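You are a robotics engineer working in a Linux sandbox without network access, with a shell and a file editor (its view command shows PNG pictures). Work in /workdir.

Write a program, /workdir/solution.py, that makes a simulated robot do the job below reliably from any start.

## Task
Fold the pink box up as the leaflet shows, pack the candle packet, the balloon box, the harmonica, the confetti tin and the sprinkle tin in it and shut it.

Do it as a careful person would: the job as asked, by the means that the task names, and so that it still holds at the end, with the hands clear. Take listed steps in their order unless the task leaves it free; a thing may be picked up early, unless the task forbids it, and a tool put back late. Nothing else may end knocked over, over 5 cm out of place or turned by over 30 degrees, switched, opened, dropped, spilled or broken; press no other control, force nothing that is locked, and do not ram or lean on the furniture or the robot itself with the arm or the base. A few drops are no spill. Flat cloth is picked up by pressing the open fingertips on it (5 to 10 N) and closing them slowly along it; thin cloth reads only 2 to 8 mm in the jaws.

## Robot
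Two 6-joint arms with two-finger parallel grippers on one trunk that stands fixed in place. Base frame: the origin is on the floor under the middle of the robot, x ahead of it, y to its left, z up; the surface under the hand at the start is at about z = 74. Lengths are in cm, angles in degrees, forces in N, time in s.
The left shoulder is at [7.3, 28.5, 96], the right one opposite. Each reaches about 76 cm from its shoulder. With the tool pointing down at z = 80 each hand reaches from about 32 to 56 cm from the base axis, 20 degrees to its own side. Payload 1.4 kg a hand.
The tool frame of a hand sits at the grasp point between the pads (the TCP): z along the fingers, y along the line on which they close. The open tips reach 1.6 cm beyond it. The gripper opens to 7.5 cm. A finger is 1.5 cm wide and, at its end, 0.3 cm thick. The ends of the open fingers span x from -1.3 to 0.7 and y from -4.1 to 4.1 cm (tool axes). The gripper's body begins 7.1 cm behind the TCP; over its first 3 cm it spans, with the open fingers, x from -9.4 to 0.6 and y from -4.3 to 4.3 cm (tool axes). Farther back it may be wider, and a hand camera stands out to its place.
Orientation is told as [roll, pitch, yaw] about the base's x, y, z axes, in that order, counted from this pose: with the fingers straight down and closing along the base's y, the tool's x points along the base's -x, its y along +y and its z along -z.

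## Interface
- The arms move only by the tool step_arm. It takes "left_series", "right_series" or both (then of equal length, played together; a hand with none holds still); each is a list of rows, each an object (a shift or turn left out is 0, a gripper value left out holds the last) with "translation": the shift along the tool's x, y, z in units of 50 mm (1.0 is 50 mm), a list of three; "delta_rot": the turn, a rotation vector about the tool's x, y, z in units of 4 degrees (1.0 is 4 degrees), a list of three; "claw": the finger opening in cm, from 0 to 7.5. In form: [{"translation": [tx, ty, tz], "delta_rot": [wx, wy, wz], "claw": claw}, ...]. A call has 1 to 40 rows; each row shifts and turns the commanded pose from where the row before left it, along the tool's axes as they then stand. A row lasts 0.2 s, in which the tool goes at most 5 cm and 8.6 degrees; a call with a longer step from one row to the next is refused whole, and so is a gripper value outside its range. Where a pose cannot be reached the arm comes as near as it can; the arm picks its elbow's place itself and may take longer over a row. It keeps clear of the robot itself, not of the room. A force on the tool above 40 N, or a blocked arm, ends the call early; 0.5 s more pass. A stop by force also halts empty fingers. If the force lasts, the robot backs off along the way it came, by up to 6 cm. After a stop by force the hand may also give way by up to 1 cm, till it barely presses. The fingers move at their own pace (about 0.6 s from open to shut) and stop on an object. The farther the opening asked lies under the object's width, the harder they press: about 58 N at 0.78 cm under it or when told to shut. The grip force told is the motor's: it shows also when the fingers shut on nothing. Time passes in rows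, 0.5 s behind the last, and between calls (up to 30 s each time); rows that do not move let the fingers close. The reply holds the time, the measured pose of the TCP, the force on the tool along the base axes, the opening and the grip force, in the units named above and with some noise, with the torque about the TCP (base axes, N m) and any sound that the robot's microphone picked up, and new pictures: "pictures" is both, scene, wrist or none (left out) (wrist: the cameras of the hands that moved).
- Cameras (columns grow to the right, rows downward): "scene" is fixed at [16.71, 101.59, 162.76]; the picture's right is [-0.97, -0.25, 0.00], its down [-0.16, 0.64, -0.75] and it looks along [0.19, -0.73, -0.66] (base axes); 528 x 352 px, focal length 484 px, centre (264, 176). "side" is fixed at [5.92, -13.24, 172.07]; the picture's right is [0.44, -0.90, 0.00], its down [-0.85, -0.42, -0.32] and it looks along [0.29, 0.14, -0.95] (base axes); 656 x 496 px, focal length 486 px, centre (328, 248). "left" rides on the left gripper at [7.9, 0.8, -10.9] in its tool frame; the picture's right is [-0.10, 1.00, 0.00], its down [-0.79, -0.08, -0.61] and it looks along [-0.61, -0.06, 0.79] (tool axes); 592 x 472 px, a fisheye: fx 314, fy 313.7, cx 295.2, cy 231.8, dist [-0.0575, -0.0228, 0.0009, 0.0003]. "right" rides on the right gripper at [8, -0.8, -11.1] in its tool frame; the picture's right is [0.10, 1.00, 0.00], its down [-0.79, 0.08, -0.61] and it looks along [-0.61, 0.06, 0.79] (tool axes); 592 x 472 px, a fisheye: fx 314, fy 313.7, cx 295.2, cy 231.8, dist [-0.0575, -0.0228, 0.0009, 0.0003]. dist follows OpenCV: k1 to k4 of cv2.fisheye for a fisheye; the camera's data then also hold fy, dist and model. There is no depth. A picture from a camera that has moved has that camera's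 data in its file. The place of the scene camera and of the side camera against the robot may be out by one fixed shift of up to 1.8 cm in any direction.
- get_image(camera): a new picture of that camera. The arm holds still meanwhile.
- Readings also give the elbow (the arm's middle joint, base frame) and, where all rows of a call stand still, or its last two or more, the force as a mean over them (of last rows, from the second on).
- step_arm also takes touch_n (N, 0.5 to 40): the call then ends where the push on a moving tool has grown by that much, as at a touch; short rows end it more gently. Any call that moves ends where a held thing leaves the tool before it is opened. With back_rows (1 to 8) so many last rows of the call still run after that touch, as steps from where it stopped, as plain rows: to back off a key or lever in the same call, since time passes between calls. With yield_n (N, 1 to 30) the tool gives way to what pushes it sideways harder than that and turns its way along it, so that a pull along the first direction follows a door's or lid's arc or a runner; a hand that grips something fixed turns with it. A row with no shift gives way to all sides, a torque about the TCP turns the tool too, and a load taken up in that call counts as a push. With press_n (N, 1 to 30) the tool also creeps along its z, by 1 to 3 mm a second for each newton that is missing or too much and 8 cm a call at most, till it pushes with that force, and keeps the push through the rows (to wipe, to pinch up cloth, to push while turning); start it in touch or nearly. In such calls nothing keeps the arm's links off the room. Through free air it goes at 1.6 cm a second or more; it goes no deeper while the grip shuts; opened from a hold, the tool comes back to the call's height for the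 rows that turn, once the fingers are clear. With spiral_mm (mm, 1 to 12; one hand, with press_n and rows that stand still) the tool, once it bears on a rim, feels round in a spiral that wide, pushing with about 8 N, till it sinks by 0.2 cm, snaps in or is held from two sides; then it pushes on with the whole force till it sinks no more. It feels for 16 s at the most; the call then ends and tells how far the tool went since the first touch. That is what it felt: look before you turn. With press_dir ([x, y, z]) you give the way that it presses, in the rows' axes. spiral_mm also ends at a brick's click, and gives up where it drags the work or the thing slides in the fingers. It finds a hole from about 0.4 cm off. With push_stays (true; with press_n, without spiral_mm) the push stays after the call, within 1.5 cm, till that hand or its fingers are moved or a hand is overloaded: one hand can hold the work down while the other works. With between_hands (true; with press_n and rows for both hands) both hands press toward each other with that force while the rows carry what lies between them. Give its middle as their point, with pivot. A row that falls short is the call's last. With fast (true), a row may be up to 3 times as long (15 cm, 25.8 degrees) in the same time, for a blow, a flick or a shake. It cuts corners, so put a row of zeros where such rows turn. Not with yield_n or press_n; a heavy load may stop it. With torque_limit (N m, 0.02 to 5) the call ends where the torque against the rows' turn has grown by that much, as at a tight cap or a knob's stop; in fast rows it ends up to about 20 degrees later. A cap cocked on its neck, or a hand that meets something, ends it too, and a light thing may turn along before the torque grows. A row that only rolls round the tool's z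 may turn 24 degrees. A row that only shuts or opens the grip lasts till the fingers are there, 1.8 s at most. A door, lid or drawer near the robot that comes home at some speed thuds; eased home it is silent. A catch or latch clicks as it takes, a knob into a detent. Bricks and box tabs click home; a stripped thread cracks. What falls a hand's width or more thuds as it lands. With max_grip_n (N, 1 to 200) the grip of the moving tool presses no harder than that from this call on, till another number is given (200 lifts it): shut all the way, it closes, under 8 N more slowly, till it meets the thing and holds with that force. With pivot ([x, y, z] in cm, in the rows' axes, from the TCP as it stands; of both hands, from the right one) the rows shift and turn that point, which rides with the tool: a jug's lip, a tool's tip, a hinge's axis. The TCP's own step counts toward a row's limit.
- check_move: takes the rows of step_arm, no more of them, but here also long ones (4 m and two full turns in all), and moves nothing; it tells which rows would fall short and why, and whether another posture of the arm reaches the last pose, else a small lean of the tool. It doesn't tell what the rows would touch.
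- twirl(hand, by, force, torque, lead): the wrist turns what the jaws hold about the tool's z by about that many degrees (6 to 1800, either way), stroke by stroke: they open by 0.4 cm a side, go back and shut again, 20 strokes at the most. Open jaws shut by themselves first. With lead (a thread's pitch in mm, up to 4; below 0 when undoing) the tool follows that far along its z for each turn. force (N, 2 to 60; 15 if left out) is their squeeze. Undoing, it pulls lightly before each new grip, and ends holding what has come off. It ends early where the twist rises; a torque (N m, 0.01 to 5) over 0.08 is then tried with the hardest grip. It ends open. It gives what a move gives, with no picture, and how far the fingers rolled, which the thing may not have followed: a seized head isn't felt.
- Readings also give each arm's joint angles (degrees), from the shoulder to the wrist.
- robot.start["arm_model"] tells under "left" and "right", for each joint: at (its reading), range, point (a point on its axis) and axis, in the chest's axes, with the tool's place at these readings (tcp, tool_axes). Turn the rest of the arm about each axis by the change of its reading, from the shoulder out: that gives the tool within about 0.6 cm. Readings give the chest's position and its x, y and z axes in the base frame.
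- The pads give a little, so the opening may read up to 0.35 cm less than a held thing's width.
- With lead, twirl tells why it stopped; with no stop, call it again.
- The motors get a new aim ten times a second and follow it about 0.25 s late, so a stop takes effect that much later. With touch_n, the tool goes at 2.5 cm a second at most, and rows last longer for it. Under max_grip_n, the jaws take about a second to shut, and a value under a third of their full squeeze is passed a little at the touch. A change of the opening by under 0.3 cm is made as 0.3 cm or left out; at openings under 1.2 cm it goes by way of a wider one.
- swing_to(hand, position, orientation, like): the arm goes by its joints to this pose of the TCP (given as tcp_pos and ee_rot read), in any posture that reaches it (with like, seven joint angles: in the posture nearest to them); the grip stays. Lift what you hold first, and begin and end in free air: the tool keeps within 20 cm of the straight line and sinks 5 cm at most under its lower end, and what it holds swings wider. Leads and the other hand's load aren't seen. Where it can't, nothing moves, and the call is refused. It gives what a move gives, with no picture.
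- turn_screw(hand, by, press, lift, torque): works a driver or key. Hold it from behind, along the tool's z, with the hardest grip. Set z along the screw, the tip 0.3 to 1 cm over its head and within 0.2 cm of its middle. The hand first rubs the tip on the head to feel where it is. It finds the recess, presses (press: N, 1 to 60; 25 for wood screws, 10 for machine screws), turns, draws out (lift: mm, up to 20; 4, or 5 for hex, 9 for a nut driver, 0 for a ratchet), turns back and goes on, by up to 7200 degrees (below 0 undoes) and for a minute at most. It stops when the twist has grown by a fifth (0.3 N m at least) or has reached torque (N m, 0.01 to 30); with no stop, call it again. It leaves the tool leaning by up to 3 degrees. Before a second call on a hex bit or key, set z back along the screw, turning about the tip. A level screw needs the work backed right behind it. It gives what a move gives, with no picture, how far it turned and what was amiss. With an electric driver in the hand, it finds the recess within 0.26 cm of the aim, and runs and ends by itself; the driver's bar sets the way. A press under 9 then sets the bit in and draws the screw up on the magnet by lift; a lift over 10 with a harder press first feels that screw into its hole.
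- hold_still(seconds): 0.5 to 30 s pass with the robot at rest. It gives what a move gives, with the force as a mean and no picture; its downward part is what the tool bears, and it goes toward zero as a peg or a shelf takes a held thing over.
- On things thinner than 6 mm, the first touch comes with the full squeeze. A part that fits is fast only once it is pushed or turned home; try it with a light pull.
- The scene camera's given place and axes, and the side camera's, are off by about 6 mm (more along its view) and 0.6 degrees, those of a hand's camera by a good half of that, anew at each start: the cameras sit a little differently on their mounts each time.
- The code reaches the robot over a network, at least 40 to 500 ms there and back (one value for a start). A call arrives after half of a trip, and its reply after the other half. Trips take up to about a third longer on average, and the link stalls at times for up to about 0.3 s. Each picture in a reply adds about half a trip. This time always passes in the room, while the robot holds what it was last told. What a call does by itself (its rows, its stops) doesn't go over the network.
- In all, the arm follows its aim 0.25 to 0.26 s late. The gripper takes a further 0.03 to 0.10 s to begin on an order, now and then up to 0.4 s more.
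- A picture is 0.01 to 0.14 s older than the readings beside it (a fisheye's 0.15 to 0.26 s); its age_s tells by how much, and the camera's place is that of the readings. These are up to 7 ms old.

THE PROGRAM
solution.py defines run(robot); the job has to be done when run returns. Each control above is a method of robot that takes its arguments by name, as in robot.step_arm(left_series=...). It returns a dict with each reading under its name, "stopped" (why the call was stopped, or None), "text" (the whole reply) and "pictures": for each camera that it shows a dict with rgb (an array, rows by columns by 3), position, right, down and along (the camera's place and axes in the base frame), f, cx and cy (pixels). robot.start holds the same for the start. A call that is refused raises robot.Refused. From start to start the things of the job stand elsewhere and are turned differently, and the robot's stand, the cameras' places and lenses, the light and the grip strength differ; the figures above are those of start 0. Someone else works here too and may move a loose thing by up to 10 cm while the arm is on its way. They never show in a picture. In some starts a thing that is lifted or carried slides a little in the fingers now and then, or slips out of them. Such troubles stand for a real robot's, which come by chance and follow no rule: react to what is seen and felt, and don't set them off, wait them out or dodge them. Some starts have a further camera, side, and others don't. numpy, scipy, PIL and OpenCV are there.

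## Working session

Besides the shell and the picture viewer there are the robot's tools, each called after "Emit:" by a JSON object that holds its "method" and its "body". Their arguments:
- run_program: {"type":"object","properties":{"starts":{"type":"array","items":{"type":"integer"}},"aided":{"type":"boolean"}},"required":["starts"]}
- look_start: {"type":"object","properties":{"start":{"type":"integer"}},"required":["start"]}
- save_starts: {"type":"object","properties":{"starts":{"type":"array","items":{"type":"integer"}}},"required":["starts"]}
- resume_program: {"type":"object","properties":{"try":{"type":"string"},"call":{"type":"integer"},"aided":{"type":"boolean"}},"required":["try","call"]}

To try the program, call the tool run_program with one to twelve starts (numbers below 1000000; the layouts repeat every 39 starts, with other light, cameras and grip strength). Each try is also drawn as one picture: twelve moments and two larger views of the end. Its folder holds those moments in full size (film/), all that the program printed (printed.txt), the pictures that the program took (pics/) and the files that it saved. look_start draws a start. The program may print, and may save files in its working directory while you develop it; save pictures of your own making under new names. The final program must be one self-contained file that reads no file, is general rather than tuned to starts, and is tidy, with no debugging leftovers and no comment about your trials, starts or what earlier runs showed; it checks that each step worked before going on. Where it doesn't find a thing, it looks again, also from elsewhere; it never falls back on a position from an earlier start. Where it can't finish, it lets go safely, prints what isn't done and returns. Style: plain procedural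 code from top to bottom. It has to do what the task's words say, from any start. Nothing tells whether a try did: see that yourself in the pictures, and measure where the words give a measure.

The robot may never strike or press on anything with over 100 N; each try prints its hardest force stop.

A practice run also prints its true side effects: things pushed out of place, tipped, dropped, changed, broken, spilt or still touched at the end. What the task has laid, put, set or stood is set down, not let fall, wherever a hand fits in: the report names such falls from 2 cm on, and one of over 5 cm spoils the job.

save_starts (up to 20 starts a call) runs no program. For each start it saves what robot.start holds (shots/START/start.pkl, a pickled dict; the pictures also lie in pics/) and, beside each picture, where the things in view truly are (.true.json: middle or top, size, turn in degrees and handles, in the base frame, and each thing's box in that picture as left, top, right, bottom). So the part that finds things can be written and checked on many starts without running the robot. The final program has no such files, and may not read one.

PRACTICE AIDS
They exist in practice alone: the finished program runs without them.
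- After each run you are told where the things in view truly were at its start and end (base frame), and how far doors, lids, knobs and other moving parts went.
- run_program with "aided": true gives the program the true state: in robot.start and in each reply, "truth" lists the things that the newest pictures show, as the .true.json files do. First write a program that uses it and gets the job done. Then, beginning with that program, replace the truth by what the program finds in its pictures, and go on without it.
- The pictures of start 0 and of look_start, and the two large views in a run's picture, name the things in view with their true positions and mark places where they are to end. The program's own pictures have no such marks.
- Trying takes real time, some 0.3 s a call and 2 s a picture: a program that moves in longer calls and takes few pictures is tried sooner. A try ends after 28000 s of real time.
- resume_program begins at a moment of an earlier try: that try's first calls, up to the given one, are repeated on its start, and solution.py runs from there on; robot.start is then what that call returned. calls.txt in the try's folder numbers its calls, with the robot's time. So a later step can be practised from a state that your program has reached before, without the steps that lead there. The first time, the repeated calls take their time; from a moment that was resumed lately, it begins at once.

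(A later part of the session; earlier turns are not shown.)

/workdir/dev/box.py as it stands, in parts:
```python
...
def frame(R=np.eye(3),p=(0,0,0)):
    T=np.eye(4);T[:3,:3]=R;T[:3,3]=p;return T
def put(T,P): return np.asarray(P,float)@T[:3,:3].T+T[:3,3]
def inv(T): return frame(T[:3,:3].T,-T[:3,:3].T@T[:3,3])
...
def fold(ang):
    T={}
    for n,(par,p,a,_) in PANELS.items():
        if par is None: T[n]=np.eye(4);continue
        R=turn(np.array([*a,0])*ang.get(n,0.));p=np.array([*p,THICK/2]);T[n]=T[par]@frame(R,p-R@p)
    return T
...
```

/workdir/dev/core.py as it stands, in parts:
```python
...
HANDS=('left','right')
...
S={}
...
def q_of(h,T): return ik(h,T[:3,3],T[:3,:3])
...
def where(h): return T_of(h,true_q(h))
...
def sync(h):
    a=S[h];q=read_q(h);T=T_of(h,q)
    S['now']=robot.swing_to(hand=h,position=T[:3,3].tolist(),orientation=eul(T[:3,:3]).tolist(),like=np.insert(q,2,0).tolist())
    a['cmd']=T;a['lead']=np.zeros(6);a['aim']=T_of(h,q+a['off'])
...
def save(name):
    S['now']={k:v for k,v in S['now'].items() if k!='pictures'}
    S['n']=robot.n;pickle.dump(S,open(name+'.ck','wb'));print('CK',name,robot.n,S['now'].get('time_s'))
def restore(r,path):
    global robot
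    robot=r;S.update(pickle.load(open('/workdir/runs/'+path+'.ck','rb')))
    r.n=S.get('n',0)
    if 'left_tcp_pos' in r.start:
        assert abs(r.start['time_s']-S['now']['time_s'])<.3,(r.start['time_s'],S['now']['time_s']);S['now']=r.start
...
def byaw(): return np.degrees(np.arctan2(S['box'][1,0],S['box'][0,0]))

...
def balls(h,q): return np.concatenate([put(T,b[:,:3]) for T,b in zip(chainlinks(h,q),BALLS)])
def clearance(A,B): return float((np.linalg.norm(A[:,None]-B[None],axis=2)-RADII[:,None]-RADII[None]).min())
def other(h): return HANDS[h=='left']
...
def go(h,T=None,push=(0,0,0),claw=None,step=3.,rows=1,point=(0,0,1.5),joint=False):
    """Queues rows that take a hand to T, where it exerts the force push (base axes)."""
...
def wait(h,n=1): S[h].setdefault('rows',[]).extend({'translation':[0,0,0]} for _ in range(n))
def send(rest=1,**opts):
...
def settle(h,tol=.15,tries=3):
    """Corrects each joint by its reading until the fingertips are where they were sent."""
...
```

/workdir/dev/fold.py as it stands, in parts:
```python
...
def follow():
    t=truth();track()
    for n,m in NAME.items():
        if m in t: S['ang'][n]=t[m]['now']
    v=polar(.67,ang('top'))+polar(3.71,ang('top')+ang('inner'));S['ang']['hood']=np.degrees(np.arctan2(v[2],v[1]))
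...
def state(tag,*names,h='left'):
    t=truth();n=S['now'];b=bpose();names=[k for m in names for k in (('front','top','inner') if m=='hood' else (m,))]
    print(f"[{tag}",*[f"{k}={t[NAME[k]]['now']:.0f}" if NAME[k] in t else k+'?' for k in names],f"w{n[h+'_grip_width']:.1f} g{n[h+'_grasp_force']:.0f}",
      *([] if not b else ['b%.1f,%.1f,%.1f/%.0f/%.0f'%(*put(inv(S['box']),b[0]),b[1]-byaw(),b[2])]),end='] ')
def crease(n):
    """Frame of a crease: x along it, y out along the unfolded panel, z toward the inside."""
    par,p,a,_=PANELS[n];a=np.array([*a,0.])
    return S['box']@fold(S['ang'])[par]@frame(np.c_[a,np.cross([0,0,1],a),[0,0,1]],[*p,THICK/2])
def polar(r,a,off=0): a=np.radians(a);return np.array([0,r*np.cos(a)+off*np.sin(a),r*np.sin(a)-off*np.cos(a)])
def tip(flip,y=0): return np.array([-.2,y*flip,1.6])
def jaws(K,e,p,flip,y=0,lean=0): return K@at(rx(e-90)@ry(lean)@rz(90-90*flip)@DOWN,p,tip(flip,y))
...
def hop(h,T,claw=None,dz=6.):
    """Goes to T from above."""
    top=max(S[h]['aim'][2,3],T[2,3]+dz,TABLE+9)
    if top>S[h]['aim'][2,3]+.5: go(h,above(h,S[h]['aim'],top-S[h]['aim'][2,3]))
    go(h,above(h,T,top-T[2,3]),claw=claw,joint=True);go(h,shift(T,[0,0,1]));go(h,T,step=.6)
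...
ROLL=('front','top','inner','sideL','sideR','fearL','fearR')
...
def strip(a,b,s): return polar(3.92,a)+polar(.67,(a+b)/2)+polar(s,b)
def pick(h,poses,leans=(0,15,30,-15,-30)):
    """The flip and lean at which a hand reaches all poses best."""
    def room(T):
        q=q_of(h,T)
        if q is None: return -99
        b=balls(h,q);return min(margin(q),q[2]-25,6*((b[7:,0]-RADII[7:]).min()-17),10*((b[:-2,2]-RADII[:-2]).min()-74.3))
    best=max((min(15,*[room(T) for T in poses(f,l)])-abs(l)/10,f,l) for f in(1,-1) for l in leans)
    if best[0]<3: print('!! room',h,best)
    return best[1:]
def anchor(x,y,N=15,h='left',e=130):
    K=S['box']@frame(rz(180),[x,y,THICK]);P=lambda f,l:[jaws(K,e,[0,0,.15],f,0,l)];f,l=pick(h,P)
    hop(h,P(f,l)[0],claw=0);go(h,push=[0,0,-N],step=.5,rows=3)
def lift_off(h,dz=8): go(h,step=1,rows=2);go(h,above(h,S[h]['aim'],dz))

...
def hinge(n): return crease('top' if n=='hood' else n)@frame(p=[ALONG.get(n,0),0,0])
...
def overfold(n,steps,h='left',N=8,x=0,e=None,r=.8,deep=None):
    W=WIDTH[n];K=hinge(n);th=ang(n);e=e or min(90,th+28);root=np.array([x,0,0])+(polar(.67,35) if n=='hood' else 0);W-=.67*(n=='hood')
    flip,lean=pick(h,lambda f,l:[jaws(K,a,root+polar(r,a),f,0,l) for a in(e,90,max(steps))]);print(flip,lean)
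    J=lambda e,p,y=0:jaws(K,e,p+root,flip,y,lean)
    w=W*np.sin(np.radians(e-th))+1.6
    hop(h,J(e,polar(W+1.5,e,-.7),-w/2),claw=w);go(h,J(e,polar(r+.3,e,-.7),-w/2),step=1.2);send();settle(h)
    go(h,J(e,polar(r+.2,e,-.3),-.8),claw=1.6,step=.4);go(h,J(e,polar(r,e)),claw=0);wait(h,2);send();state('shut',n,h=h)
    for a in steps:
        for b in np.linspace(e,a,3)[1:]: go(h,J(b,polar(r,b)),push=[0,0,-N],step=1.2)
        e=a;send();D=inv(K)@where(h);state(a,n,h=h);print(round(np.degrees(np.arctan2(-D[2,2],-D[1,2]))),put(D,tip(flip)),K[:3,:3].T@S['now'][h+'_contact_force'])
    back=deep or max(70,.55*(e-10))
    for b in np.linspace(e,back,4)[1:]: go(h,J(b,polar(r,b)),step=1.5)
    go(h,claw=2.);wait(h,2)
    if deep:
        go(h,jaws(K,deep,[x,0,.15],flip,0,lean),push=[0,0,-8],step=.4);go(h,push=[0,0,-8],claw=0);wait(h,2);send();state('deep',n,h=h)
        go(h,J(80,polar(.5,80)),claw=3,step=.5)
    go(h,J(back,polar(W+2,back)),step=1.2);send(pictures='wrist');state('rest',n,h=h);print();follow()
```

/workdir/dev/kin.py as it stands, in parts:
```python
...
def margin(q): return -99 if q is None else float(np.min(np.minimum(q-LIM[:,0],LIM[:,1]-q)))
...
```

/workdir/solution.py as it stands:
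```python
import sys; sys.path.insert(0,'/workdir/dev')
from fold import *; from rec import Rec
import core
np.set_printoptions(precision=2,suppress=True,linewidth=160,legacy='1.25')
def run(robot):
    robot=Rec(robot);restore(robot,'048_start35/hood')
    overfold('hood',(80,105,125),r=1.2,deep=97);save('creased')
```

```bash
cd /workdir && cat dev/box.py dev/kin.py tools/dry.py tools/common.py tools/mont.py
```

```text
import numpy as np,cv2
from scipy.spatial.transform import Rotation as Ro
from scipy.optimize import least_squares
from scipy.ndimage import map_coordinates
from kin import *
THICK=.26
def mirror(half): return half+[(-x,y) for x,y in half[::-1]]
# name: parent, a point of the crease, its direction, outline
PANELS={'base':(None,(0,0),(1,0),mirror([(9.65,-6.65),(9.65,6.65)])),
 'front':('base',(0,-6.65),(-1,0),mirror([(9.75,-6.65),(9.75,-10.57)])),
 'top':('front',(0,-10.57),(-1,0),mirror([(9.35,-10.57),(9.35,-11.24)])),
 'inner':('top',(0,-11.24),(-1,0),mirror([(9.3,-11.24),(9.1,-14.95),(7.1,-14.95),(6.9,-15.28),(3.8,-15.28),(3.6,-14.95)])),
 'back':('base',(0,6.65),(1,0),mirror([(9.55,6.65),(9.55,10.57)])),
 'lid':('back',(0,10.57),(1,0),mirror([(9.1,10.57),(9.1,22.89)])),
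 'flap':('lid',(0,22.89),(1,0),mirror([(8.45,22.89),(7.35,25.9)]))}
for s,k in ((-1,'L'),(1,'R')):
    m=lambda pts:[(s*x,y) for x,y in pts]
    PANELS['side'+k]=('base',(s*9.65,0),(0,-s),m([(9.65,-6.33),(13.55,-6.33),(13.55,6.33),(9.65,6.33)]))
    PANELS['fear'+k]=('side'+k,(0,-6.33),(-1,0),m([(9.95,-6.33),(9.95,-11.25),(12.4,-11.25),(13.35,-9.4),(13.35,-6.33)]))
    PANELS['bear'+k]=('side'+k,(0,6.33),(1,0),m([(9.9,6.33),(13.3,6.33),(13.3,8.9),(12.3,10.85),(9.9,10.85)]))
    PANELS['wing'+k]=('lid',(s*9.22,0),(0,-s),m([(9.1,11.1),(10.2,11.7),(11.3,13.),(12.1,14.7),(12.1,21.05),(9.1,22.2)]))
def frame(R=np.eye(3),p=(0,0,0)):
    T=np.eye(4);T[:3,:3]=R;T[:3,3]=p;return T
def put(T,P): return np.asarray(P,float)@T[:3,:3].T+T[:3,3]
def inv(T): return frame(T[:3,:3].T,-T[:3,:3].T@T[:3,3])
def turn(v): return Ro.from_rotvec(np.radians(v)).as_matrix()
def fold(ang):
    T={}
    for n,(par,p,a,_) in PANELS.items():
        if par is None: T[n]=np.eye(4);continue
        R=turn(np.array([*a,0])*ang.get(n,0.));p=np.array([*p,THICK/2]);T[n]=T[par]@frame(R,p-R@p)
    return T
def proj(pic,T,P):
    d=(P-T[:3,3])@T[:3,:3]
    x,y,z=d[...,0],d[...,1],d[...,2]
    if pic.get('model')=='fisheye':
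        r=np.hypot(x,y)+1e-9; t=np.minimum(np.arctan2(r,z),1.45); k=pic['dist']
        td=t*(1+k[0]*t**2+k[1]*t**4+k[2]*t**6+k[3]*t**8)
        return np.stack([pic['cx']+pic['f']*td*x/r,pic['cy']+pic['fy']*td*y/r],-1)
    return np.stack([pic['cx']+pic['f']*x/z,pic['cy']+pic['f']*y/z],-1)
def rays(pic,q):
    q=np.asarray(q,float);x=(q[...,0]-pic['cx'])/pic['f'];y=(q[...,1]-pic['cy'])/pic.get('fy',pic['f'])
    if pic.get('model')!='fisheye': return np.stack([x,y,np.ones_like(x)],-1)
    r=np.hypot(x,y)+1e-9;t=r.copy();k=pic['dist']
    for _ in range(12): t=r/(1+k[0]*t**2+k[1]*t**4+k[2]*t**6+k[3]*t**8);t=np.minimum(t,1.45)
    return np.stack([np.sin(t)*x/r,np.sin(t)*y/r,np.cos(t)],-1)
def cam(pic):
    u,_,v=np.linalg.svd(np.array([pic['right'],pic['down'],pic['along']],float).T)
    return frame(u@v,pic['position'])
def rim():
    out={}
    for n,(_,_,_,poly) in PANELS.items():
        poly=np.array(poly);area=np.sum(poly[:,0]*np.roll(poly[:,1],-1)-poly[:,1]*np.roll(poly[:,0],-1))
        if area<0: poly=poly[::-1]
        P=[];D=[];ring=[]
        for a,b in zip(poly,np.roll(poly,-1,0)):
            l=np.linalg.norm(b-a);k=max(1,int(l/.45))
            ring+=[a+(b-a)*i/k for i in range(k)]
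            if l>1: P+=[a+(b-a)*(i+.5)/k for i in range(k)];D+=[(b-a)/l]*k
        out[n]=(np.array(ring),np.array(P),np.array(D))
    return out
RIM=rim()
def lift(P,z): return np.c_[P,np.full(len(P),z)]
def silhouette(pic,C,F):
    mask=np.zeros(pic['rgb'].shape[:2],np.uint8)
    for n,(ring,_,_) in RIM.items():
        for z in (0,THICK/2,THICK):
            cv2.fillPoly(mask,[np.round(proj(pic,C,put(F[n],lift(ring,z)))*16).astype(np.int32)],1,shift=4)
    return mask
def pinkness(rgb):
    f=cv2.GaussianBlur(rgb.astype(np.float32),(0,0),.8)
    return f[...,0]-f[...,1]
def edges(pic,C,ang,w):
    """Silhouette points of the model with the pink edge found across each."""
    F=fold(ang);mask=silhouette(pic,C,F);f=pic.setdefault('pink',pinkness(pic['rgb']));out=[]
    for name,(_,P,D) in RIM.items():
        P3=lift(P,THICK);D3=lift(D,0);N3=np.c_[D[:,1],-D[:,0],np.zeros(len(P))];c=put(inv(F[name]),C[:3,3])
        P3[(((c-P3)*N3).sum(1)>0)==(c[2]>0),2]=0.
        at=lambda X:proj(pic,C,put(F[name],X))
        q=at(P3);t=at(P3+.1*D3)-q;t/=np.linalg.norm(t,axis=1)[:,None]+1e-9;n=np.c_[t[:,1],-t[:,0]]
        sm=lambda d:map_coordinates(mask,(q+d*n).T[::-1],order=0,cval=1)
        a,b=(sm(3)|sm(6)),(sm(-3)|sm(-6));n[a>b]*=-1;use=a!=b
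        s=np.arange(-w-4,w+4.01,.5);xy=q[:,None]+s[None,:,None]*n[:,None]
        v=map_coordinates(f,[xy[...,1],xy[...,0]],order=1)
        g=(v[:,:-4]-v[:,4:])[:,5:-5];k=np.clip(g.argmax(1),1,g.shape[1]-2);i=np.arange(len(P))
        d=np.minimum(g[i,k-1]-2*g[i,k]+g[i,k+1],-1e-3);off=s[k+7]+.5*np.clip(.5*(g[i,k-1]-g[i,k+1])/d,-1,1)
        ok=use&(v[i,k+1]>15)&(v[i,k+13]<-10)
        if ok.any(): out.append((name,P3[ok],(q+off[:,None]*n)[ok],n[ok]))
    return out
def nudge(C,x): return frame(turn(x[3:6])@C[:3,:3],C[:3,3]+x[:3])
def misfit(pic,C,ang,found):
    F=fold(ang)
    return np.concatenate([((proj(pic,C,put(F[name],P))-q)*n).sum(1) for name,P,q,n in found]+[np.zeros(0)])
def fit(pic,C,ang,free={},widths=(25,20,12,6,4,3),sp=2.,sr=4.):
    x=np.zeros(6+len(free));sig=np.r_[[sp]*3,[sr]*3,list(free.values())]
    cur=lambda x:(nudge(C,x),{**ang,**{n:ang.get(n,0)+v for n,v in zip(free,x[6:])}})
    for w in widths:
        found=edges(pic,*cur(x),w)
        r=least_squares(lambda x:np.r_[misfit(pic,*cur(x),found),2*x/sig],x,loss='soft_l1',f_scale=w/6);x=r.x
    e=misfit(pic,*cur(x),found)
    return (*cur(x),found,e)
def draw(pic,C,ang,found=()):
    im=pic['rgb'].copy();F=fold(ang)
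    for n,(ring,_,_) in RIM.items():
        cv2.polylines(im,[np.round(proj(pic,C,put(F[n],lift(ring,THICK/2)))*16).astype(np.int32)],True,(0,0,255),1,cv2.LINE_AA,4)
    for _,_,q,_ in found:
        for a in q: cv2.circle(im,tuple(int(round(v)) for v in a),1,(255,255,0),-1)
    return im
MOUNT={h:frame(np.linalg.qr(np.array([[.098*g,.995,0],[-.788,.078*g,-.611],[-.609,.06*g,.791]]).T)[0],(8.03,-.78*g,-11.05)) for h,g in SG.items()}
for h in SG:
    R=MOUNT[h][:3,:3];R*=np.sign([R[1,0],-R[0,1],R[2,2]])
def tip_pixels(pic,h):
    g=cv2.GaussianBlur(pic['rgb'].astype(np.float32).max(2),(0,0),.7);out=[]
    for cx,cy in {'left':[(217,197),(378,185)],'right':[(213,186),(374,198)]}[h]:
        w=cv2.resize(g[cy-24:cy+40,cx-32:cx+32],None,fx=4,fy=4,interpolation=cv2.INTER_CUBIC)
        dark=np.percentile(w[200:],15);m=w<(dark+np.median(w[:120]))/2
        n,lab,st,_=cv2.connectedComponentsWithStats(m.astype(np.uint8));k=1+st[1:,4].argmax()
        v,u=np.nonzero(lab==k);top=v<v.min()+12
        out.append([cx-32+(u[top].mean()+.5)/4-.5,cy-24+(v[top].mean()+.5)/4-.5])
    return np.array(out)
import numpy as np
from scipy.spatial.transform import Rotation as Ro
DOWN=np.diag([-1.,1.,-1.])
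T0=np.array([[0,0,1.],[0,1,0],[-1,0,0]])
SG={'left':-1,'right':1}
LIM=np.array([[-148,173],[-88,118],[2,175],[-88,88],[2,178],[-118,118.]])
def rx(a): a=np.radians(a);c,s=np.cos(a),np.sin(a);return np.array([[1,0,0],[0,c,-s],[0,s,c]])
def ry(a): a=np.radians(a);c,s=np.cos(a),np.sin(a);return np.array([[c,0,s],[0,1,0],[-s,0,c]])
def rz(a): a=np.radians(a);c,s=np.cos(a),np.sin(a);return np.array([[c,-s,0],[s,c,0],[0,0,1]])
def rot(e): return rz(e[2])@ry(e[1])@rx(e[0])@DOWN
def eul(R): return Ro.from_matrix(R@DOWN).as_euler('xyz',degrees=True)
def chain(h,q):
    g=SG[h];A=rz(g*q[0]);o=np.array([6.,-30.*g,96.])
    p2=o+A@[2,0,0];B=A@ry(q[1]);p3=p2+B@[0,0,26.4];C=B@ry(q[2]-90);p4=p3+C@[24.5,0,6.]
    D=C@ry(q[3]);p5=p4+D@[7.4,0,0];E=D@rz(-g*(q[4]-90));F=E@rx(g*q[5])
    pts=np.array([o,p2,p3,p4,p5,p5]);ax=np.array([[0,0,g],A[:,1],A[:,1],A[:,1],-g*D[:,2],g*E[:,0]])
    return p5+F@[16.63,0,-4.4],F@T0,pts,ax
def fk(h,q): return chain(h,q)[:2]
def jac(h,q):
    p,R,pts,ax=chain(h,q)
    return np.vstack([np.cross(ax,p-pts).T,ax.T])
def ik(h,p,R):
    g=SG[h];F=R@T0.T;W=np.asarray(p)-F@[16.63,0,-4.4]-[6.,-30.*g,96.]
    yaw=np.degrees(np.arctan2(W[1],W[0]));G=rz(-yaw)@F
    a5=np.degrees(np.arcsin(np.clip(G[1,0],-1,1)));ph=np.degrees(np.arctan2(-G[2,0],G[0,0]))
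    if ph<-100: ph+=360
    X=(ry(ph)@rz(a5)).T@G;a6=np.degrees(np.arctan2(X[2,1],X[1,1]))
    u=np.hypot(W[0],W[1])-2-7.4*np.cos(np.radians(ph));v=W[2]+7.4*np.sin(np.radians(ph))
    L1,L2=26.4,np.hypot(24.5,6);c=(u*u+v*v-L1*L1-L2*L2)/(2*L1*L2)
    if abs(c)>1: return None
    e=np.arccos(c);q2=np.degrees(np.arctan2(u,v)-np.arctan2(L2*np.sin(e),L1+L2*np.cos(e)))
    q3=np.degrees(e+np.arctan2(6,24.5))
    return np.array([g*yaw,q2,q3,ph-q2-q3+90,90-g*a5,g*a6])
def margin(q): return -99 if q is None else float(np.min(np.minimum(q-LIM[:,0],LIM[:,1]-q)))
def pose(r,h): return np.array(r[h+'_tcp_pos'],float),rot(r[h+'_ee_rot'])
def joints(r,h): return np.delete(np.array(r[h+'_joint angles'],float),2)
"""Kinematics-only dry run of solution.py from a checkpoint."""
import sys,os,runpy;sys.path.insert(0,'/workdir/dev')
os.chdir('/workdir/tmp')
import core,numpy as np
from core import *
class Fake:
    Refused=RuntimeError
    start={}
    def reply(s):
        r=dict(S['now']);r['stopped']=None
        for h in HANDS:
            T=S[h]['cmd'];r[h+'_tcp_pos']=T[:3,3];r[h+'_ee_rot']=eul(T[:3,:3]);r[h+'_joint angles']=np.insert(q_of(h,T),2,0);r[h+'_grip_width']=S[h]['claw']
        B=[balls(h,q_of(h,S[h]['aim'])) for h in HANDS];c=clearance(*B)
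        if c<0: print('  !! arms',round(c,1))
        for h,b in zip(HANDS,B):
            if (b[:-2,2]-RADII[:-2]).min()<TABLE+.5: print('  !! table',h)
            if (b[7:,0]-RADII[7:]).min()<17: print('  !! body',h)
        return r
    def step_arm(s,**k):
        for n,rows in k.items():
            if n.endswith('series'):
                for r in rows: assert np.linalg.norm(r['translation'])<1 and np.linalg.norm(r.get('delta_rot',0))<2.14,r
        return s.reply()
    def hold_still(s,**k): return s.reply()
    def swing_to(s,**k): return s.reply()
    def get_image(s,camera): return {'pictures':{camera:None}}
core.DRY=True
runpy.run_path('/workdir/solution.py')['run'](Fake())
import json,pickle,glob,numpy as np,cv2
from PIL import Image
def truth(s):
    th={}
    for f in glob.glob(f'/workdir/shots/{s}/pics/*.true.json'):
        for t in json.load(open(f))['things']: th[t['name']]=t
    return th
def start(s): return pickle.load(open(f'/workdir/shots/{s}/start.pkl','rb'))
def project(pic,P):
    P=np.asarray(P,float); d=P-np.array(pic['position'])
    x=d@np.array(pic['right']);y=d@np.array(pic['down']);z=d@np.array(pic['along'])
    if pic.get('model')=='fisheye':
        r=np.hypot(x,y)+1e-9; t=np.arctan2(r,z); k=pic['dist']
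        td=t*(1+k[0]*t**2+k[1]*t**4+k[2]*t**6+k[3]*t**8)
        return np.stack([pic['cx']+pic['f']*td*x/r,pic['cy']+pic['fy']*td*y/r],-1)
    return np.stack([pic['cx']+pic['f']*x/z,pic['cy']+pic['f']*y/z],-1)
def ortho(pic,c,yaw,xr,yr,ppc,z):
    y=np.radians(yaw);R=np.array([[np.cos(y),-np.sin(y)],[np.sin(y),np.cos(y)]])
    u,v=np.meshgrid(np.arange(xr[0],xr[1],1/ppc),np.arange(yr[1],yr[0],-1/ppc))
    p=np.stack([u,v],-1)@R.T+np.array(c[:2])
    P=np.concatenate([p,np.full(u.shape+(1,),z)],-1)
    q=project(pic,P).astype(np.float32)
    return cv2.remap(pic['rgb'],q[...,0],q[...,1],cv2.INTER_CUBIC)
import sys,glob,os
from PIL import Image,ImageDraw
def mont(files,cols,out='/workdir/tmp/a.png',scale=1.0,crop=None):
    ims=[Image.open(f).convert('RGB') for f in files]
    if crop: ims=[i.crop(crop) for i in ims]
    ims=[i.resize((int(i.width*scale),int(i.height*scale)),Image.LANCZOS) for i in ims]
    w=max(i.width for i in ims);h=max(i.height for i in ims)
    W=Image.new('RGB',(w*cols,h*((len(ims)+cols-1)//cols)))
    for k,(i,f) in enumerate(zip(ims,files)):
        ImageDraw.Draw(i).text((3,3),os.path.basename(f),fill=(255,255,0));W.paste(i,(w*(k%cols),h*(k//cols)))
    W.save(out)
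if __name__=='__main__':
    mont(sys.argv[3:],int(sys.argv[1]),scale=float(sys.argv[2]))
```

```bash
cd /workdir && ls start0/pics runs | head -80; ls runs/048_start35 runs/048_start35/film | head -60
```

```text
runs:
003_start15
004_start4
005_start4
006_start4
007_start29
007_start35
008_start35
009_start35
010_start35
011_start35
012_start35
013_start35
014_start35
015_start35
016_start35
017_start35
018_start35
019_start35
020_start35
021_start35
022_start35
023_start35
024_start35
025_start35
026_start35
027_start35
028_start35
029_start35
030_start35
031_start35
032_start35
033_start35
034_start35
035_start35
036_start35
037_start35
038_start35
039_start35
040_start35
041_start3
041_start7
042_start35
043_start35
044_start35
045_start35
046_start35
047_start35
048_start35

start0/pics:
000_left.json
000_left.png
000_right.json
000_right.png
000_scene.json
000_scene.png
000_side.json
000_side.png
runs/048_start35:
calls.txt
film
film.png
hood.ck
log.pkl
pics
printed.txt
solution.py

runs/048_start35/film:
00_484s.png
01_484s.png
02_515s.png
03_515s.png
04_515s.png
05_515s.png
06_543s.png
07_543s.png
08_543s.png
09_543s.png
10_551s.png
11_551s.png
```

View /workdir/start0/pics/000_scene.png

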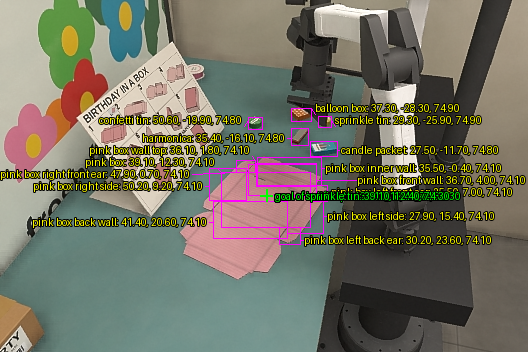

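View /workdir/start0/pics/000_side.png

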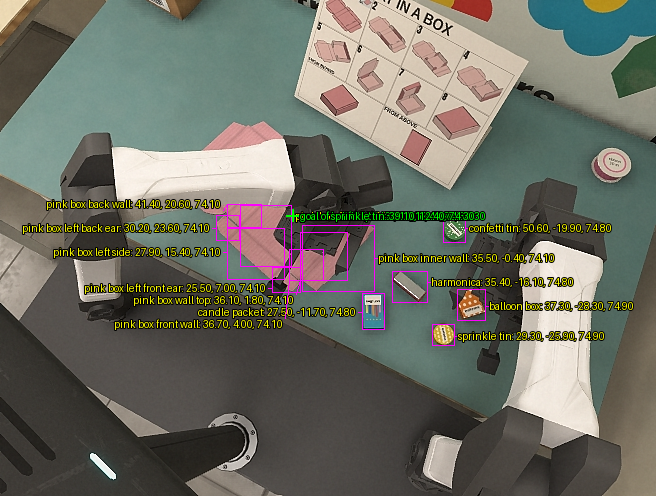

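```bash
cd /workdir
for r in 043 046 048; do echo == $r; tail -n +5 runs/${r}_start35/solution.py; cat runs/${r}_start35/printed.txt | cut -c1-400 | tail -n 30; done
```

```text
== 043
def run(robot):
    robot=Rec(robot);restore(robot,'042_start35/flap');follow()
    S['ang']['wingL']=27
    for n in('flap','wingL'):
        sweep_over(n);save(n)
[in flap=50 w5.7 g0 b0.4,-0.2,0.2/1/0] [(0, 1.7) flap=62 w4.5 g0 b0.4,-0.8,0.2/-0/0] [-0.04  0.59  1.59] [-0.95  5.88 24.81]
[(-0.8, 1.7) flap=63 w3.8 g0 b0.5,-1.4,0.2/-0/0] [ 0.02 -0.12  1.59] [-0.84  6.38 25.21]
[(-1.4, 1.4) flap=58 w3.3 g4 b0.4,-2.0,0.2/-0/0] [ 0.07 -0.55  1.32] [-0.73  6.67 27.21]
[(-1.7, 0.9) flap=47 w2.9 g8 b0.5,-2.5,0.2/-0/0] [ 0.07 -0.75  0.87] [ 1.3   3.93 21.21]
[(-1.8, 0.4) flap=36 w2.8 g11 b0.5,-2.5,0.2/-0/0] [ 0.04 -0.53  0.4 ] [ 0.9   4.14 22.41]
[rest flap=31 w6.8 g0 b0.5,-2.9,0.2/1/0] 
CK flap 196 574.2
[in wingL=55 w5.8 g0 b0.4,0.3,0.2/1/0] [(0, 1.7) wingL=72 w4.7 g0 b0.7,0.2,0.2/-0/0] [-0.2   0.76  1.72] [-1.77  5.15 27.2 ]
[(-0.8, 1.7) wingL=74 w4.1 g3 b1.0,0.0,0.2/-1/0] [-0.28  0.07  1.74] [-0.48  4.81 25.  ]
[(-1.4, 1.4) wingL=70 w3.5 g4 b1.3,-0.2,0.2/-2/0] [-0.36 -0.33  1.45] [-1.56  5.64 25.8 ]
[(-1.7, 0.9) wingL=59 w3.1 g9 b1.5,-0.2,0.2/-3/0] [-0.38 -0.22  1.01] [-0.14  2.5  22.  ]
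[(-1.8, 0.4) wingL=45 w2.9 g10 b1.5,-0.2,0.2/-3/0] [-0.34  0.17  0.5 ] [-0.23  2.71 24.1 ]
[rest wingL=37 w6.9 g0 b1.7,-0.3,0.2/-3/0] 
CK wingL 203 593.3
== 046
def run(robot):
    robot=Rec(robot);restore(robot,'042_start35/mid');follow()
    sync('right')
    anchor(2,3,18);send();h='right';K=crease('front')@frame(p=[2.5,0,0]);print(put(inv(S['box']),K[:3,3]))
    f,l=pick(h,lambda f,l:[jaws(K,86,[0,8.8,0],f,3.75,l),jaws(K,60,[0,8,1.7],f,3.75,l),jaws(K,92,[0,-2.6,4.8],f,1,l)]);print(f,l)
    def P(tag,e,y,z,F,w=7.5,**k):
        go(h,jaws(K,e,[0,y,z],f,w/2,l),push=K[:3,:3]@[0,-F[0],F[1]],point=tip(f,w/2),claw=w,step=.5,**k)
        if tag: send();state(tag,*ROLL,h=h);print(put(inv(K)@where(h),tip(f,w/2)),K[:3,:3].T@S['now'][h+'_contact_force'])
    hop(h,jaws(K,86,[0,9.2,.8],f,3.75,l),claw=7.5);send(pictures='wrist');settle(h);P('',86,9.2,-.13,(0,-8),rows=2)
    P('',86,8.3,-.13,(2,-8));P('push',86,8.3,-.13,(9,-5),rows=3)
    P('lift',88,8.2,1.3,(8,1.5),rows=4)
    P('ramp',60,8,1.5,(5,2))
    P('under',60,6.5,2.3,(2,2))
    P('a',70,5.2,4,(2,2),6)
    P('b',80,3.2,5.8,(2.5,1),4)
    P('c',85,.5,6.7,(2.5,0),3)
    save('up')
    P('d',85,-1.6,6.1,(3,-2),3)
    P('e',85,-2.6,4.8,(1,-5),3)
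    send_pics(h)
    save('over')
[-2.5  -6.65  0.13]
-1 30
[push front=0 top=0 inner=0 sideL? sideR=57 fearL=60 fearR? w7.5 g0 b0.4,0.5,0.1/1/0] [0.71 8.02 0.29] [ 1.99 11.65  4.7 ]
[lift front=5 top=3 inner=2 sideL? sideR=57 fearL=60 fearR? w7.5 g0 b0.4,0.5,0.1/1/0] [0.65 7.98 1.5 ] [ 1.21  8.27 -0.5 ]
[ramp front=3 top=3 inner=2 sideL? sideR=57 fearL=60 fearR? w7.5 g0 b0.4,0.5,0.1/1/0] [0.71 8.14 1.12] [ 1.81  4.26 -1.  ]
[under front=4 top=3 inner=2 sideL? sideR=57 fearL=60 fearR? w7.5 g1 b0.4,0.5,0.1/1/0] [0.62 8.23 1.33] [ 1.44  5.67 -0.3 ]
[a front=14 top=9 inner=8 sideL? sideR=57 fearL=60 fearR? w6.0 g3 b0.4,0.5,0.1/1/0] [0.58 7.41 3.3 ] [2.25 6.05 0.3 ]
[b front=30 top=14 inner=12 sideL? sideR=57 fearL=60 fearR? w4.1 g3 b0.4,0.5,0.1/1/0] [0.57 5.62 5.73] [3.52 8.82 2.5 ]
[c front=78 top=8 inner=6 sideL=52 sideR=52 fearL=81 fearR? w2.9 g2 b0.4,0.5,0.1/1/0] [-0.02  0.66  7.07] [0.91 4.48 1.6 ]
CK up 174 524.3
[d front=103 top=7 inner=6 sideL=52 sideR=52 fearL=111 fearR? w2.9 g1 b0.4,0.5,0.1/1/0] [-0.   -2.11  6.72] [0.79 3.78 2.6 ]
[e front=103 top=4 inner=2 sideL=51 sideR=52 fearL=111 fearR? w2.9 g1 b0.4,0.5,0.1/1/0] [ 0.08 -1.34  4.89] [1.91 4.55 6.7 ]
CK over 177 528.8
== 048
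def run(robot):
    robot=Rec(robot);restore(robot,'042_start35/mid');follow()
    ratchet('hood',goal=36,d=2.6);lift_off('left',3);send(pictures='wrist');follow();save('hood')
[ 0.06 -0.71 -0.17][sq front=-0 top=0 inner=-0 w5.1 g12 b0.5,0.2,0.2/1/0] [top front=-0 top=21 inner=14 w4.8 g8 b0.5,0.2,0.2/1/0] [open front=-0 top=5 inner=-1 w6.1 g0 b0.4,0.4,0.2/1/0] 
[top front=-0 top=6 inner=-1 w6.0 g0 b0.4,0.3,0.2/1/0] [open front=0 top=6 inner=-1 w7.5 g0 b0.4,0.5,0.2/1/0] 
[top front=0 top=26 inner=12 w6.2 g0 b0.4,0.4,0.2/1/0] [open front=0 top=7 inner=-1 w7.5 g0 b0.4,0.5,0.2/1/0] 
[top front=0 top=30 inner=13 w6.2 g0 b0.4,0.3,0.2/1/0] [open front=0 top=9 inner=-0 w7.5 g0 b0.3,0.5,0.2/1/0] 
[top front=-0 top=34 inner=13 w5.9 g4 b0.4,0.3,0.2/1/0] [open front=0 top=12 inner=-0 w7.5 g0 b0.4,0.4,0.2/1/0] 
[top front=-0 top=42 inner=13 w5.7 g0 b0.4,0.2,0.2/1/0] [open front=0 top=16 inner=0 w7.5 g0 b0.3,0.4,0.2/1/0] 
[top front=-0 top=47 inner=12 w5.5 g0 b0.4,0.4,0.2/1/0] [open front=0 top=20 inner=0 w7.5 g0 b0.4,0.6,0.2/1/0] 
CK hood 182 551.3
```

```bash
cd /workdir && cat > tmp/t.py <<'E'
import sys;sys.path.insert(0,'/workdir/dev')
from fold import *
class R: start={}
restore(R(),'048_start35/hood');print(S['box'][:3,3],byaw(),S['ang'])
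K=hinge('hood')
for h in HANDS:
  for f in (1,-1):
    for l in (-45,-30,-15,0,15,30,45):
        print(h,f,l,[int(margin(q_of(h,jaws(K,e,polar(r,e),f,0,l)))) for e,r in ((48,6),(48,1.5),(55,6),(90,1.5),(120,1.5),(140,1.5))])
E
python tmp/t.py
```

```text
[40.2170074  15.87044679 74.        ] 1.4243943981536618 {'sideL': 56.2, 'fearL': 59.7, 'bearL': 66.1, 'front': 0.0, 'top': 19.5, 'inner': 0.2, 'back': -0.0, 'lid': 0.0, 'wingL': 0.1, 'sideR': 56.0, 'fearR': 50.3, 'bearR': 57.4, 'wingR': 0.3, 'flap': 0.0, 'hood': np.float64(19.669406429219347)}
left 1 -45 [-99, -99, -99, -99, -56, -33]
left 1 -30 [-99, -99, -99, -32, -55, -49]
left 1 -15 [-99, -99, -99, -26, -42, -54]
left 1 0 [-99, -14, -14, -21, -30, -33]
left 1 15 [-2, -2, -3, -17, -20, -16]
left 1 30 [-2, -5, -5, -15, -13, -5]
left 1 45 [-10, -13, -12, -16, -9, -4]
left -1 -45 [-99, -99, -99, -99, -99, -99]
left -1 -30 [-99, -99, -99, -99, 1, 3]
left -1 -15 [-99, -99, -99, 11, 37, 36]
left -1 0 [-99, -99, -99, 36, 60, 40]
left -1 15 [-99, -99, -99, 58, 55, 48]
left -1 30 [3, 20, 19, 62, 40, 34]
left -1 45 [29, 29, 33, 49, 30, 9]
right 1 -45 [-99, -99, -99, -99, -99, -99]
right 1 -30 [-57, -52, -51, -99, -99, -99]
right 1 -15 [-39, -34, -36, -19, -99, -99]
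right 1 0 [-23, -19, -23, -14, -99, -99]
right 1 15 [-12, -8, -13, -10, -2, -99]
right 1 30 [-4, -2, -6, -9, -4, -99]
right 1 45 [-1, 0, -3, -10, -10, -4]
right -1 -45 [-99, -99, -99, -99, -99, -99]
right -1 -30 [-99, -99, -99, -99, -99, -99]
right -1 -15 [38, 43, 32, -99, -99, -99]
right -1 0 [50, 51, 57, 16, -99, -99]
right -1 15 [59, 63, 65, 43, -99, -99]
right -1 30 [45, 50, 50, 64, -99, -99]
right -1 45 [36, 33, 40, 53, 35, -99]
```

```bash
cd /workdir && sed -i 's/def pick(h,poses,leans=(0,15,30,-15,-30)):/def pick(h,poses,leans=(0,15,30,38,-15,-30)):/' dev/fold.py && cat > solution.py <<'E'
import sys; sys.path.insert(0,'/workdir/dev')
from fold import *; from rec import Rec
import core
np.set_printoptions(precision=2,suppress=True,linewidth=160,legacy='1.25')
def run(robot):
    robot=Rec(robot);restore(robot,'048_start35/hood')
    overfold('hood',(80,110,138),r=1.4,N=5);save('creased')
E
python tools/dry.py | grep -E '!!|Error|line'; echo done
```

```text
doneTraceback (most recent call last):
  File "/workdir/tools/dry.py", line 28, in <module>
    runpy.run_path('/workdir/solution.py')['run'](Fake())
    ~~~~~~~~~~~~~~~~~~~~~~~~~~~~~~~~~~~~~~~~~~~~~^^^^^^^^
  File "/workdir/solution.py", line 7, in run
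    overfold('hood',(80,110,138),r=1.4,N=5);save('creased')
    ~~~~~~~~^^^^^^^^^^^^^^^^^^^^^^^^^^^^^^^
  File "/workdir/dev/fold.py", line 142, in overfold
    hop(h,J(e,polar(W+1.5,e,-.7),-w/2),claw=w);go(h,J(e,polar(r+.3,e,-.7),-w/2),step=1.2);send();settle(h)
    ~~~^^^^^^^^^^^^^^^^^^^^^^^^^^^^^^^^^^^^^^^
  File "/workdir/dev/fold.py", line 29, in hop
    go(h,above(h,T,top-T[2,3]),claw=claw,joint=True);go(h,shift(T,[0,0,1]));go(h,T,step=.6)
                                                     ~~^^^^^^^^^^^^^^^^^^^^
  File "/workdir/dev/core.py", line 173, in go
    if margin(qb)<0: raise RuntimeError(f'{h} cannot reach {np.round(T[:3,3],1)} {qb}')
                     ^^^^^^^^^^^^^^^^^^^^^^^^^^^^^^^^^^^^^^^^^^^^^^^^^^^^^^^^^^^^^^^^^^
RuntimeError: left cannot reach [39.6 -0.4 79.7] [ 54.76  80.88  25.62  91.36 137.73  52.29]
```

```bash
cd /workdir && python - <<'E'
s=open('dev/fold.py').read()
s=s.replace("flip,lean=pick(h,lambda f,l:[jaws(K,a,root+polar(r,a),f,0,l) for a in(e,90,max(steps))]);print(flip,lean)",
"flip,lean=pick(h,lambda f,l:[jaws(K,a,root+polar(r,a),f,0,l) for a in(e,90,max(steps))]+[jaws(K,e,root+polar(W+3,e),f,0,l)]);print(flip,lean)")
open('dev/fold.py','w').write(s)
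E
python tools/dry.py 2>&1| grep -E '!!|Error|line'; echo done
```

```text
done
```

Emit:
{"method": "resume_program", "body": {"try": "048_start35", "call": 182, "aided": true}}

```text
start 35: the program ran to its end; ended at 573 s after 9 calls; force stops 0; side effects: none; picture: runs/049_start35/film.png
truly, at the start (base frame, cm): pink box middle [40.7, 4.7, 74.1], turned 14.0 degrees; candle packet middle [32.0, -19.2, 74.8], turned -130.0 degrees; pink box inside top [40.6, 4.9, 74.3], turned 14.0 degrees; balloon box middle [42.7, -21.8, 74.9], turned 4.0 degrees; harmonica middle [38.5, -31.6, 74.8], turned -1.0 degrees; confetti tin middle [59.4, -16.5, 74.8], turned 159.0 degrees; sprinkle tin middle [50.8, -19.1, 74.9], turned -72.0 degrees; pink box left side middle [29.4, 1.9, 74.1], turned to 0.0 degrees (shut 90.0, open 0.0); pink box left back ear middle [27.4, 10.2, 74.1], turned to 0.0 degrees (shut 90.0, open 0.0); pink box left front ear middle [31.6, -6.6, 74.1], turned to 0.0 degrees (shut 90.0, open 0.0); pink box back wall middle [38.6, 13.1, 74.1], turned to -0.0 degrees (shut 90.0, open 0.0); pink box front wall middle [42.8, -3.7, 74.1], turned to -0.0 degrees (shut 90.0, open 0.0); pink box left lid wing middle [26.2, 18.6, 74.1], turned to 0.0 degrees (shut 90.0, open 0.0); pink box wall top middle [43.3, -5.9, 74.1], turned to -0.0 degrees (shut 90.0, open 0.0); pink box inner wall middle [43.9, -8.1, 74.1], turned to 0.0 degrees (shut 90.0, open 0.0); pink box lid middle [36.6, 20.9, 74.1], turned to -0.0 degrees (shut 90.0, open 0.0)
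truly, at the end (base frame, cm): pink box middle [40.9, 15.7, 74.2], turned 2.0 degrees; candle packet middle [32.0, -19.2, 74.8], turned -130.0 degrees; pink box inside top [40.9, 15.9, 74.3], turned 2.0 degrees; balloon box middle [42.7, -21.8, 74.9], turned 4.0 degrees; harmonica middle [38.5, -31.6, 74.8], turned -1.0 degrees; confetti tin middle [59.4, -16.5, 74.8], turned 159.0 degrees; sprinkle tin middle [50.8, -19.1, 74.9], turned -72.0 degrees; pink box inner wall middle [41.4, 4.0, 76.2], turned to 52.7 degrees (shut 90.0, open 0.0); pink box wall top middle [41.3, 4.8, 74.3], turned to 19.7 degrees (shut 90.0, open 0.0); pink box front wall middle [41.3, 7.1, 74.2], turned to -0.1 degrees (shut 90.0, open 0.0); pink box left front ear middle [32.2, 7.9, 77.0], turned to 60.2 degrees (shut 90.0, open 0.0); pink box right front ear middle [50.6, 8.3, 76.8], turned to 50.9 degrees (shut 90.0, open 0.0); pink box left side middle [30.1, 15.3, 75.8], turned to 54.8 degrees (shut 90.0, open 0.0); pink box right side middle [51.8, 16.2, 75.7], turned to 52.4 degrees (shut 90.0, open 0.0); pink box left back ear middle [31.5, 22.6, 76.9], turned to 66.0 degrees (shut 90.0, open 0.0); pink box back wall middle [40.6, 24.4, 74.2], turned to 0.0 degrees (shut 90.0, open 0.0)
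truly, parts that move: pink box left side turns from 90 (shut) to 0 (open) degrees: 0 at the start, 0 to 88.7 on the way, 54.8 at the end; pink box left back ear turns from 90 (shut) to 0 (open) degrees: 0 at the start, 0 to 66.3 on the way, 66 at the end; pink box left front ear turns from 90 (shut) to 0 (open) degrees: 0 at the start, 0 to 70.9 on the way, 60.2 at the end; pink box back wall turns from 90 (shut) to 0 (open) degrees: -0 at the start, -0.1 to -0 on the way, 0 at the end; pink box front wall turns from 90 (shut) to 0 (open) degrees: -0 at the start, -0.1 to 1.5 on the way, -0.1 at the end; pink box left lid wing turns from 90 (shut) to 0 (open) degrees: 0 at the start, 0 to 0.1 on the way, 0.1 at the end; pink box wall top turns from 90 (shut) to 0 (open) degrees: -0 at the start, -0 to 46.9 on the way, 19.7 at the end; pink box inner wall turns from 90 (shut) to 0 (open) degrees: 0 at the start, -1.1 to 106.2 on the way, 52.7 at the end
-1 38
[shut front=2 top=35 inner=9 w0.2 g53 b0.4,1.4,0.2/2/0] [80 front=-0 top=47 inner=30 w0.2 g53 b0.4,1.4,0.2/2/0] 77 [-0.42  0.02  2.73] [0.02 0.7  7.7 ]
[110 front=-0 top=35 inner=72 w0.2 g53 b0.7,1.1,0.2/2/0] 108 [-0.56 -0.73  2.55] [ 0.84 -2.52  8.5 ]
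[138 front=-0 top=32 inner=106 w0.2 g53 b1.1,0.1,0.2/1/0] 139 [-0.8  -0.88  1.91] [-1.3  -0.07  7.  ]
[rest front=-0 top=20 inner=53 w2.0 g0 b0.7,-0.2,0.2/1/0] 
CK creased 191 573.2
```

```bash
cd /workdir
python - <<'E'
s=open('dev/fold.py').read()
s=s.replace("""        b=balls(h,q);return min(margin(q),q[2]-25,""","""        b=balls(h,q);return min(margin(q),q[2]-25,3*clearance(b,O),""")
s=s.replace('''    def room(T):
        q=q_of(h,T)''','''    O=balls(other(h),q_of(other(h),S[other(h)]['aim']))
    def room(T):
        q=q_of(h,T)''')
s+='''

def lift_front(h='right',x=-2.5,N=22):
    K=crease('front')@frame(p=[-x,0,0])
    f,l=pick(h,lambda f,l:[jaws(K,62,[0,6.5,.3],f,3.75,l),jaws(K,92,[0,0,.6],f,2.6,l),jaws(K,90,[0,0,4],f,2.6,l)],(0,15,30));print(f,l);dz=.85*np.sin(np.radians(abs(l)))
    def P(tag,e,y,z,F,w=7.5,side=1,**k):
        go(h,jaws(K,e,[0,y,z+dz*np.sin(np.radians(e))],f,side*w/2,l),push=K[:3,:3]@[0,-F[0],F[1]],point=tip(f,side*w/2),claw=w,step=.6,**k)
        if tag: send();state(tag,*ROLL,h=h);print(put(inv(K)@where(h),tip(f,w/2)),K[:3,:3].T@S['now'][h+'_contact_force'])
    hop(h,jaws(K,62,[0,6.8,1.],f,3.75,l),claw=7.5);send(pictures='wrist');settle(h);P('',62,6.2,.1,(0,-3),rows=2)
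    P('push',62,4.6,.1,(6,-1))
    P('a',62,4.1,1.2,(5,3))
    P('b',65,3.2,2.2,(4,3))
    P('c',78,1.7,2.8,(5,2))
    P('d',90,.13,2.,(6,0),5.4)
    P('e',91,.13,.3,(7,0),5.4)
    P('hold',91,-5.27,.13,(0,-N),5.4,-1,rows=4)
    return K,f,l
def stand_side(n,y=2.5,h='left'):
    K=crease(n)@frame(p=[y if n=='sideL' else -y,0,0])
    f,l=pick(h,lambda f,l:[jaws(K,90,[0,0,z],f,0,l) for z in(1.3,8)],(0,15,30,45,-15,-30,-45));print(f,l)
    J=lambda y,z:jaws(K,90,[0,y,z],f,0,l)
    hop(h,J(1.8,1.5),claw=4.6);send();settle(h);go(h,J(.5,1.5),claw=1.6,step=.4);go(h,J(0,1.5),claw=0);wait(h,2);send(pictures='wrist');state('stood',*ROLL);print()
    return J
def release(J,h='left'):
    go(h,J(1.,1.6),claw=4,step=.6);go(h,J(1.,7));send(pictures='wrist');state('free',*ROLL);print()
'''
open('dev/fold.py','w').write(s)
E
cat > solution.py <<'E'
import sys; sys.path.insert(0,'/workdir/dev')
from fold import *; from rec import Rec
import core
np.set_printoptions(precision=2,suppress=True,linewidth=160,legacy='1.25')
def run(robot):
    robot=Rec(robot);restore(robot,'049_start35/creased');follow()
    sync('right');anchor(1,3,22,e=125);send()
    lift_front();lift_off('left');send(pictures='both');state('alone',*ROLL);save('held')
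    release(stand_side('sideL'))
    J=stand_side('sideR');save('stood');release(J)
E
python tools/dry.py 2>&1| grep -vE '^\[' | cut -c1-200; echo done
```

```text
-1 30
!! room left (-1.274271827236566, 1, 45)
1 45
-1 0
CK stood 216 573.2
done
```

```bash
cd /workdir && sed -i "s/lift_front();/lift_front(x=0);/; s/stand_side('sideL')/stand_side('sideL',3.5)/; s/anchor(1,3,22/anchor(1,3.5,22/" solution.py && python tools/dry.py 2>&1| grep -vE '^\[' | cut -c1-200; echo done
```

```text
-1 30
1 45
-1 -30
CK stood 215 573.2
done
```

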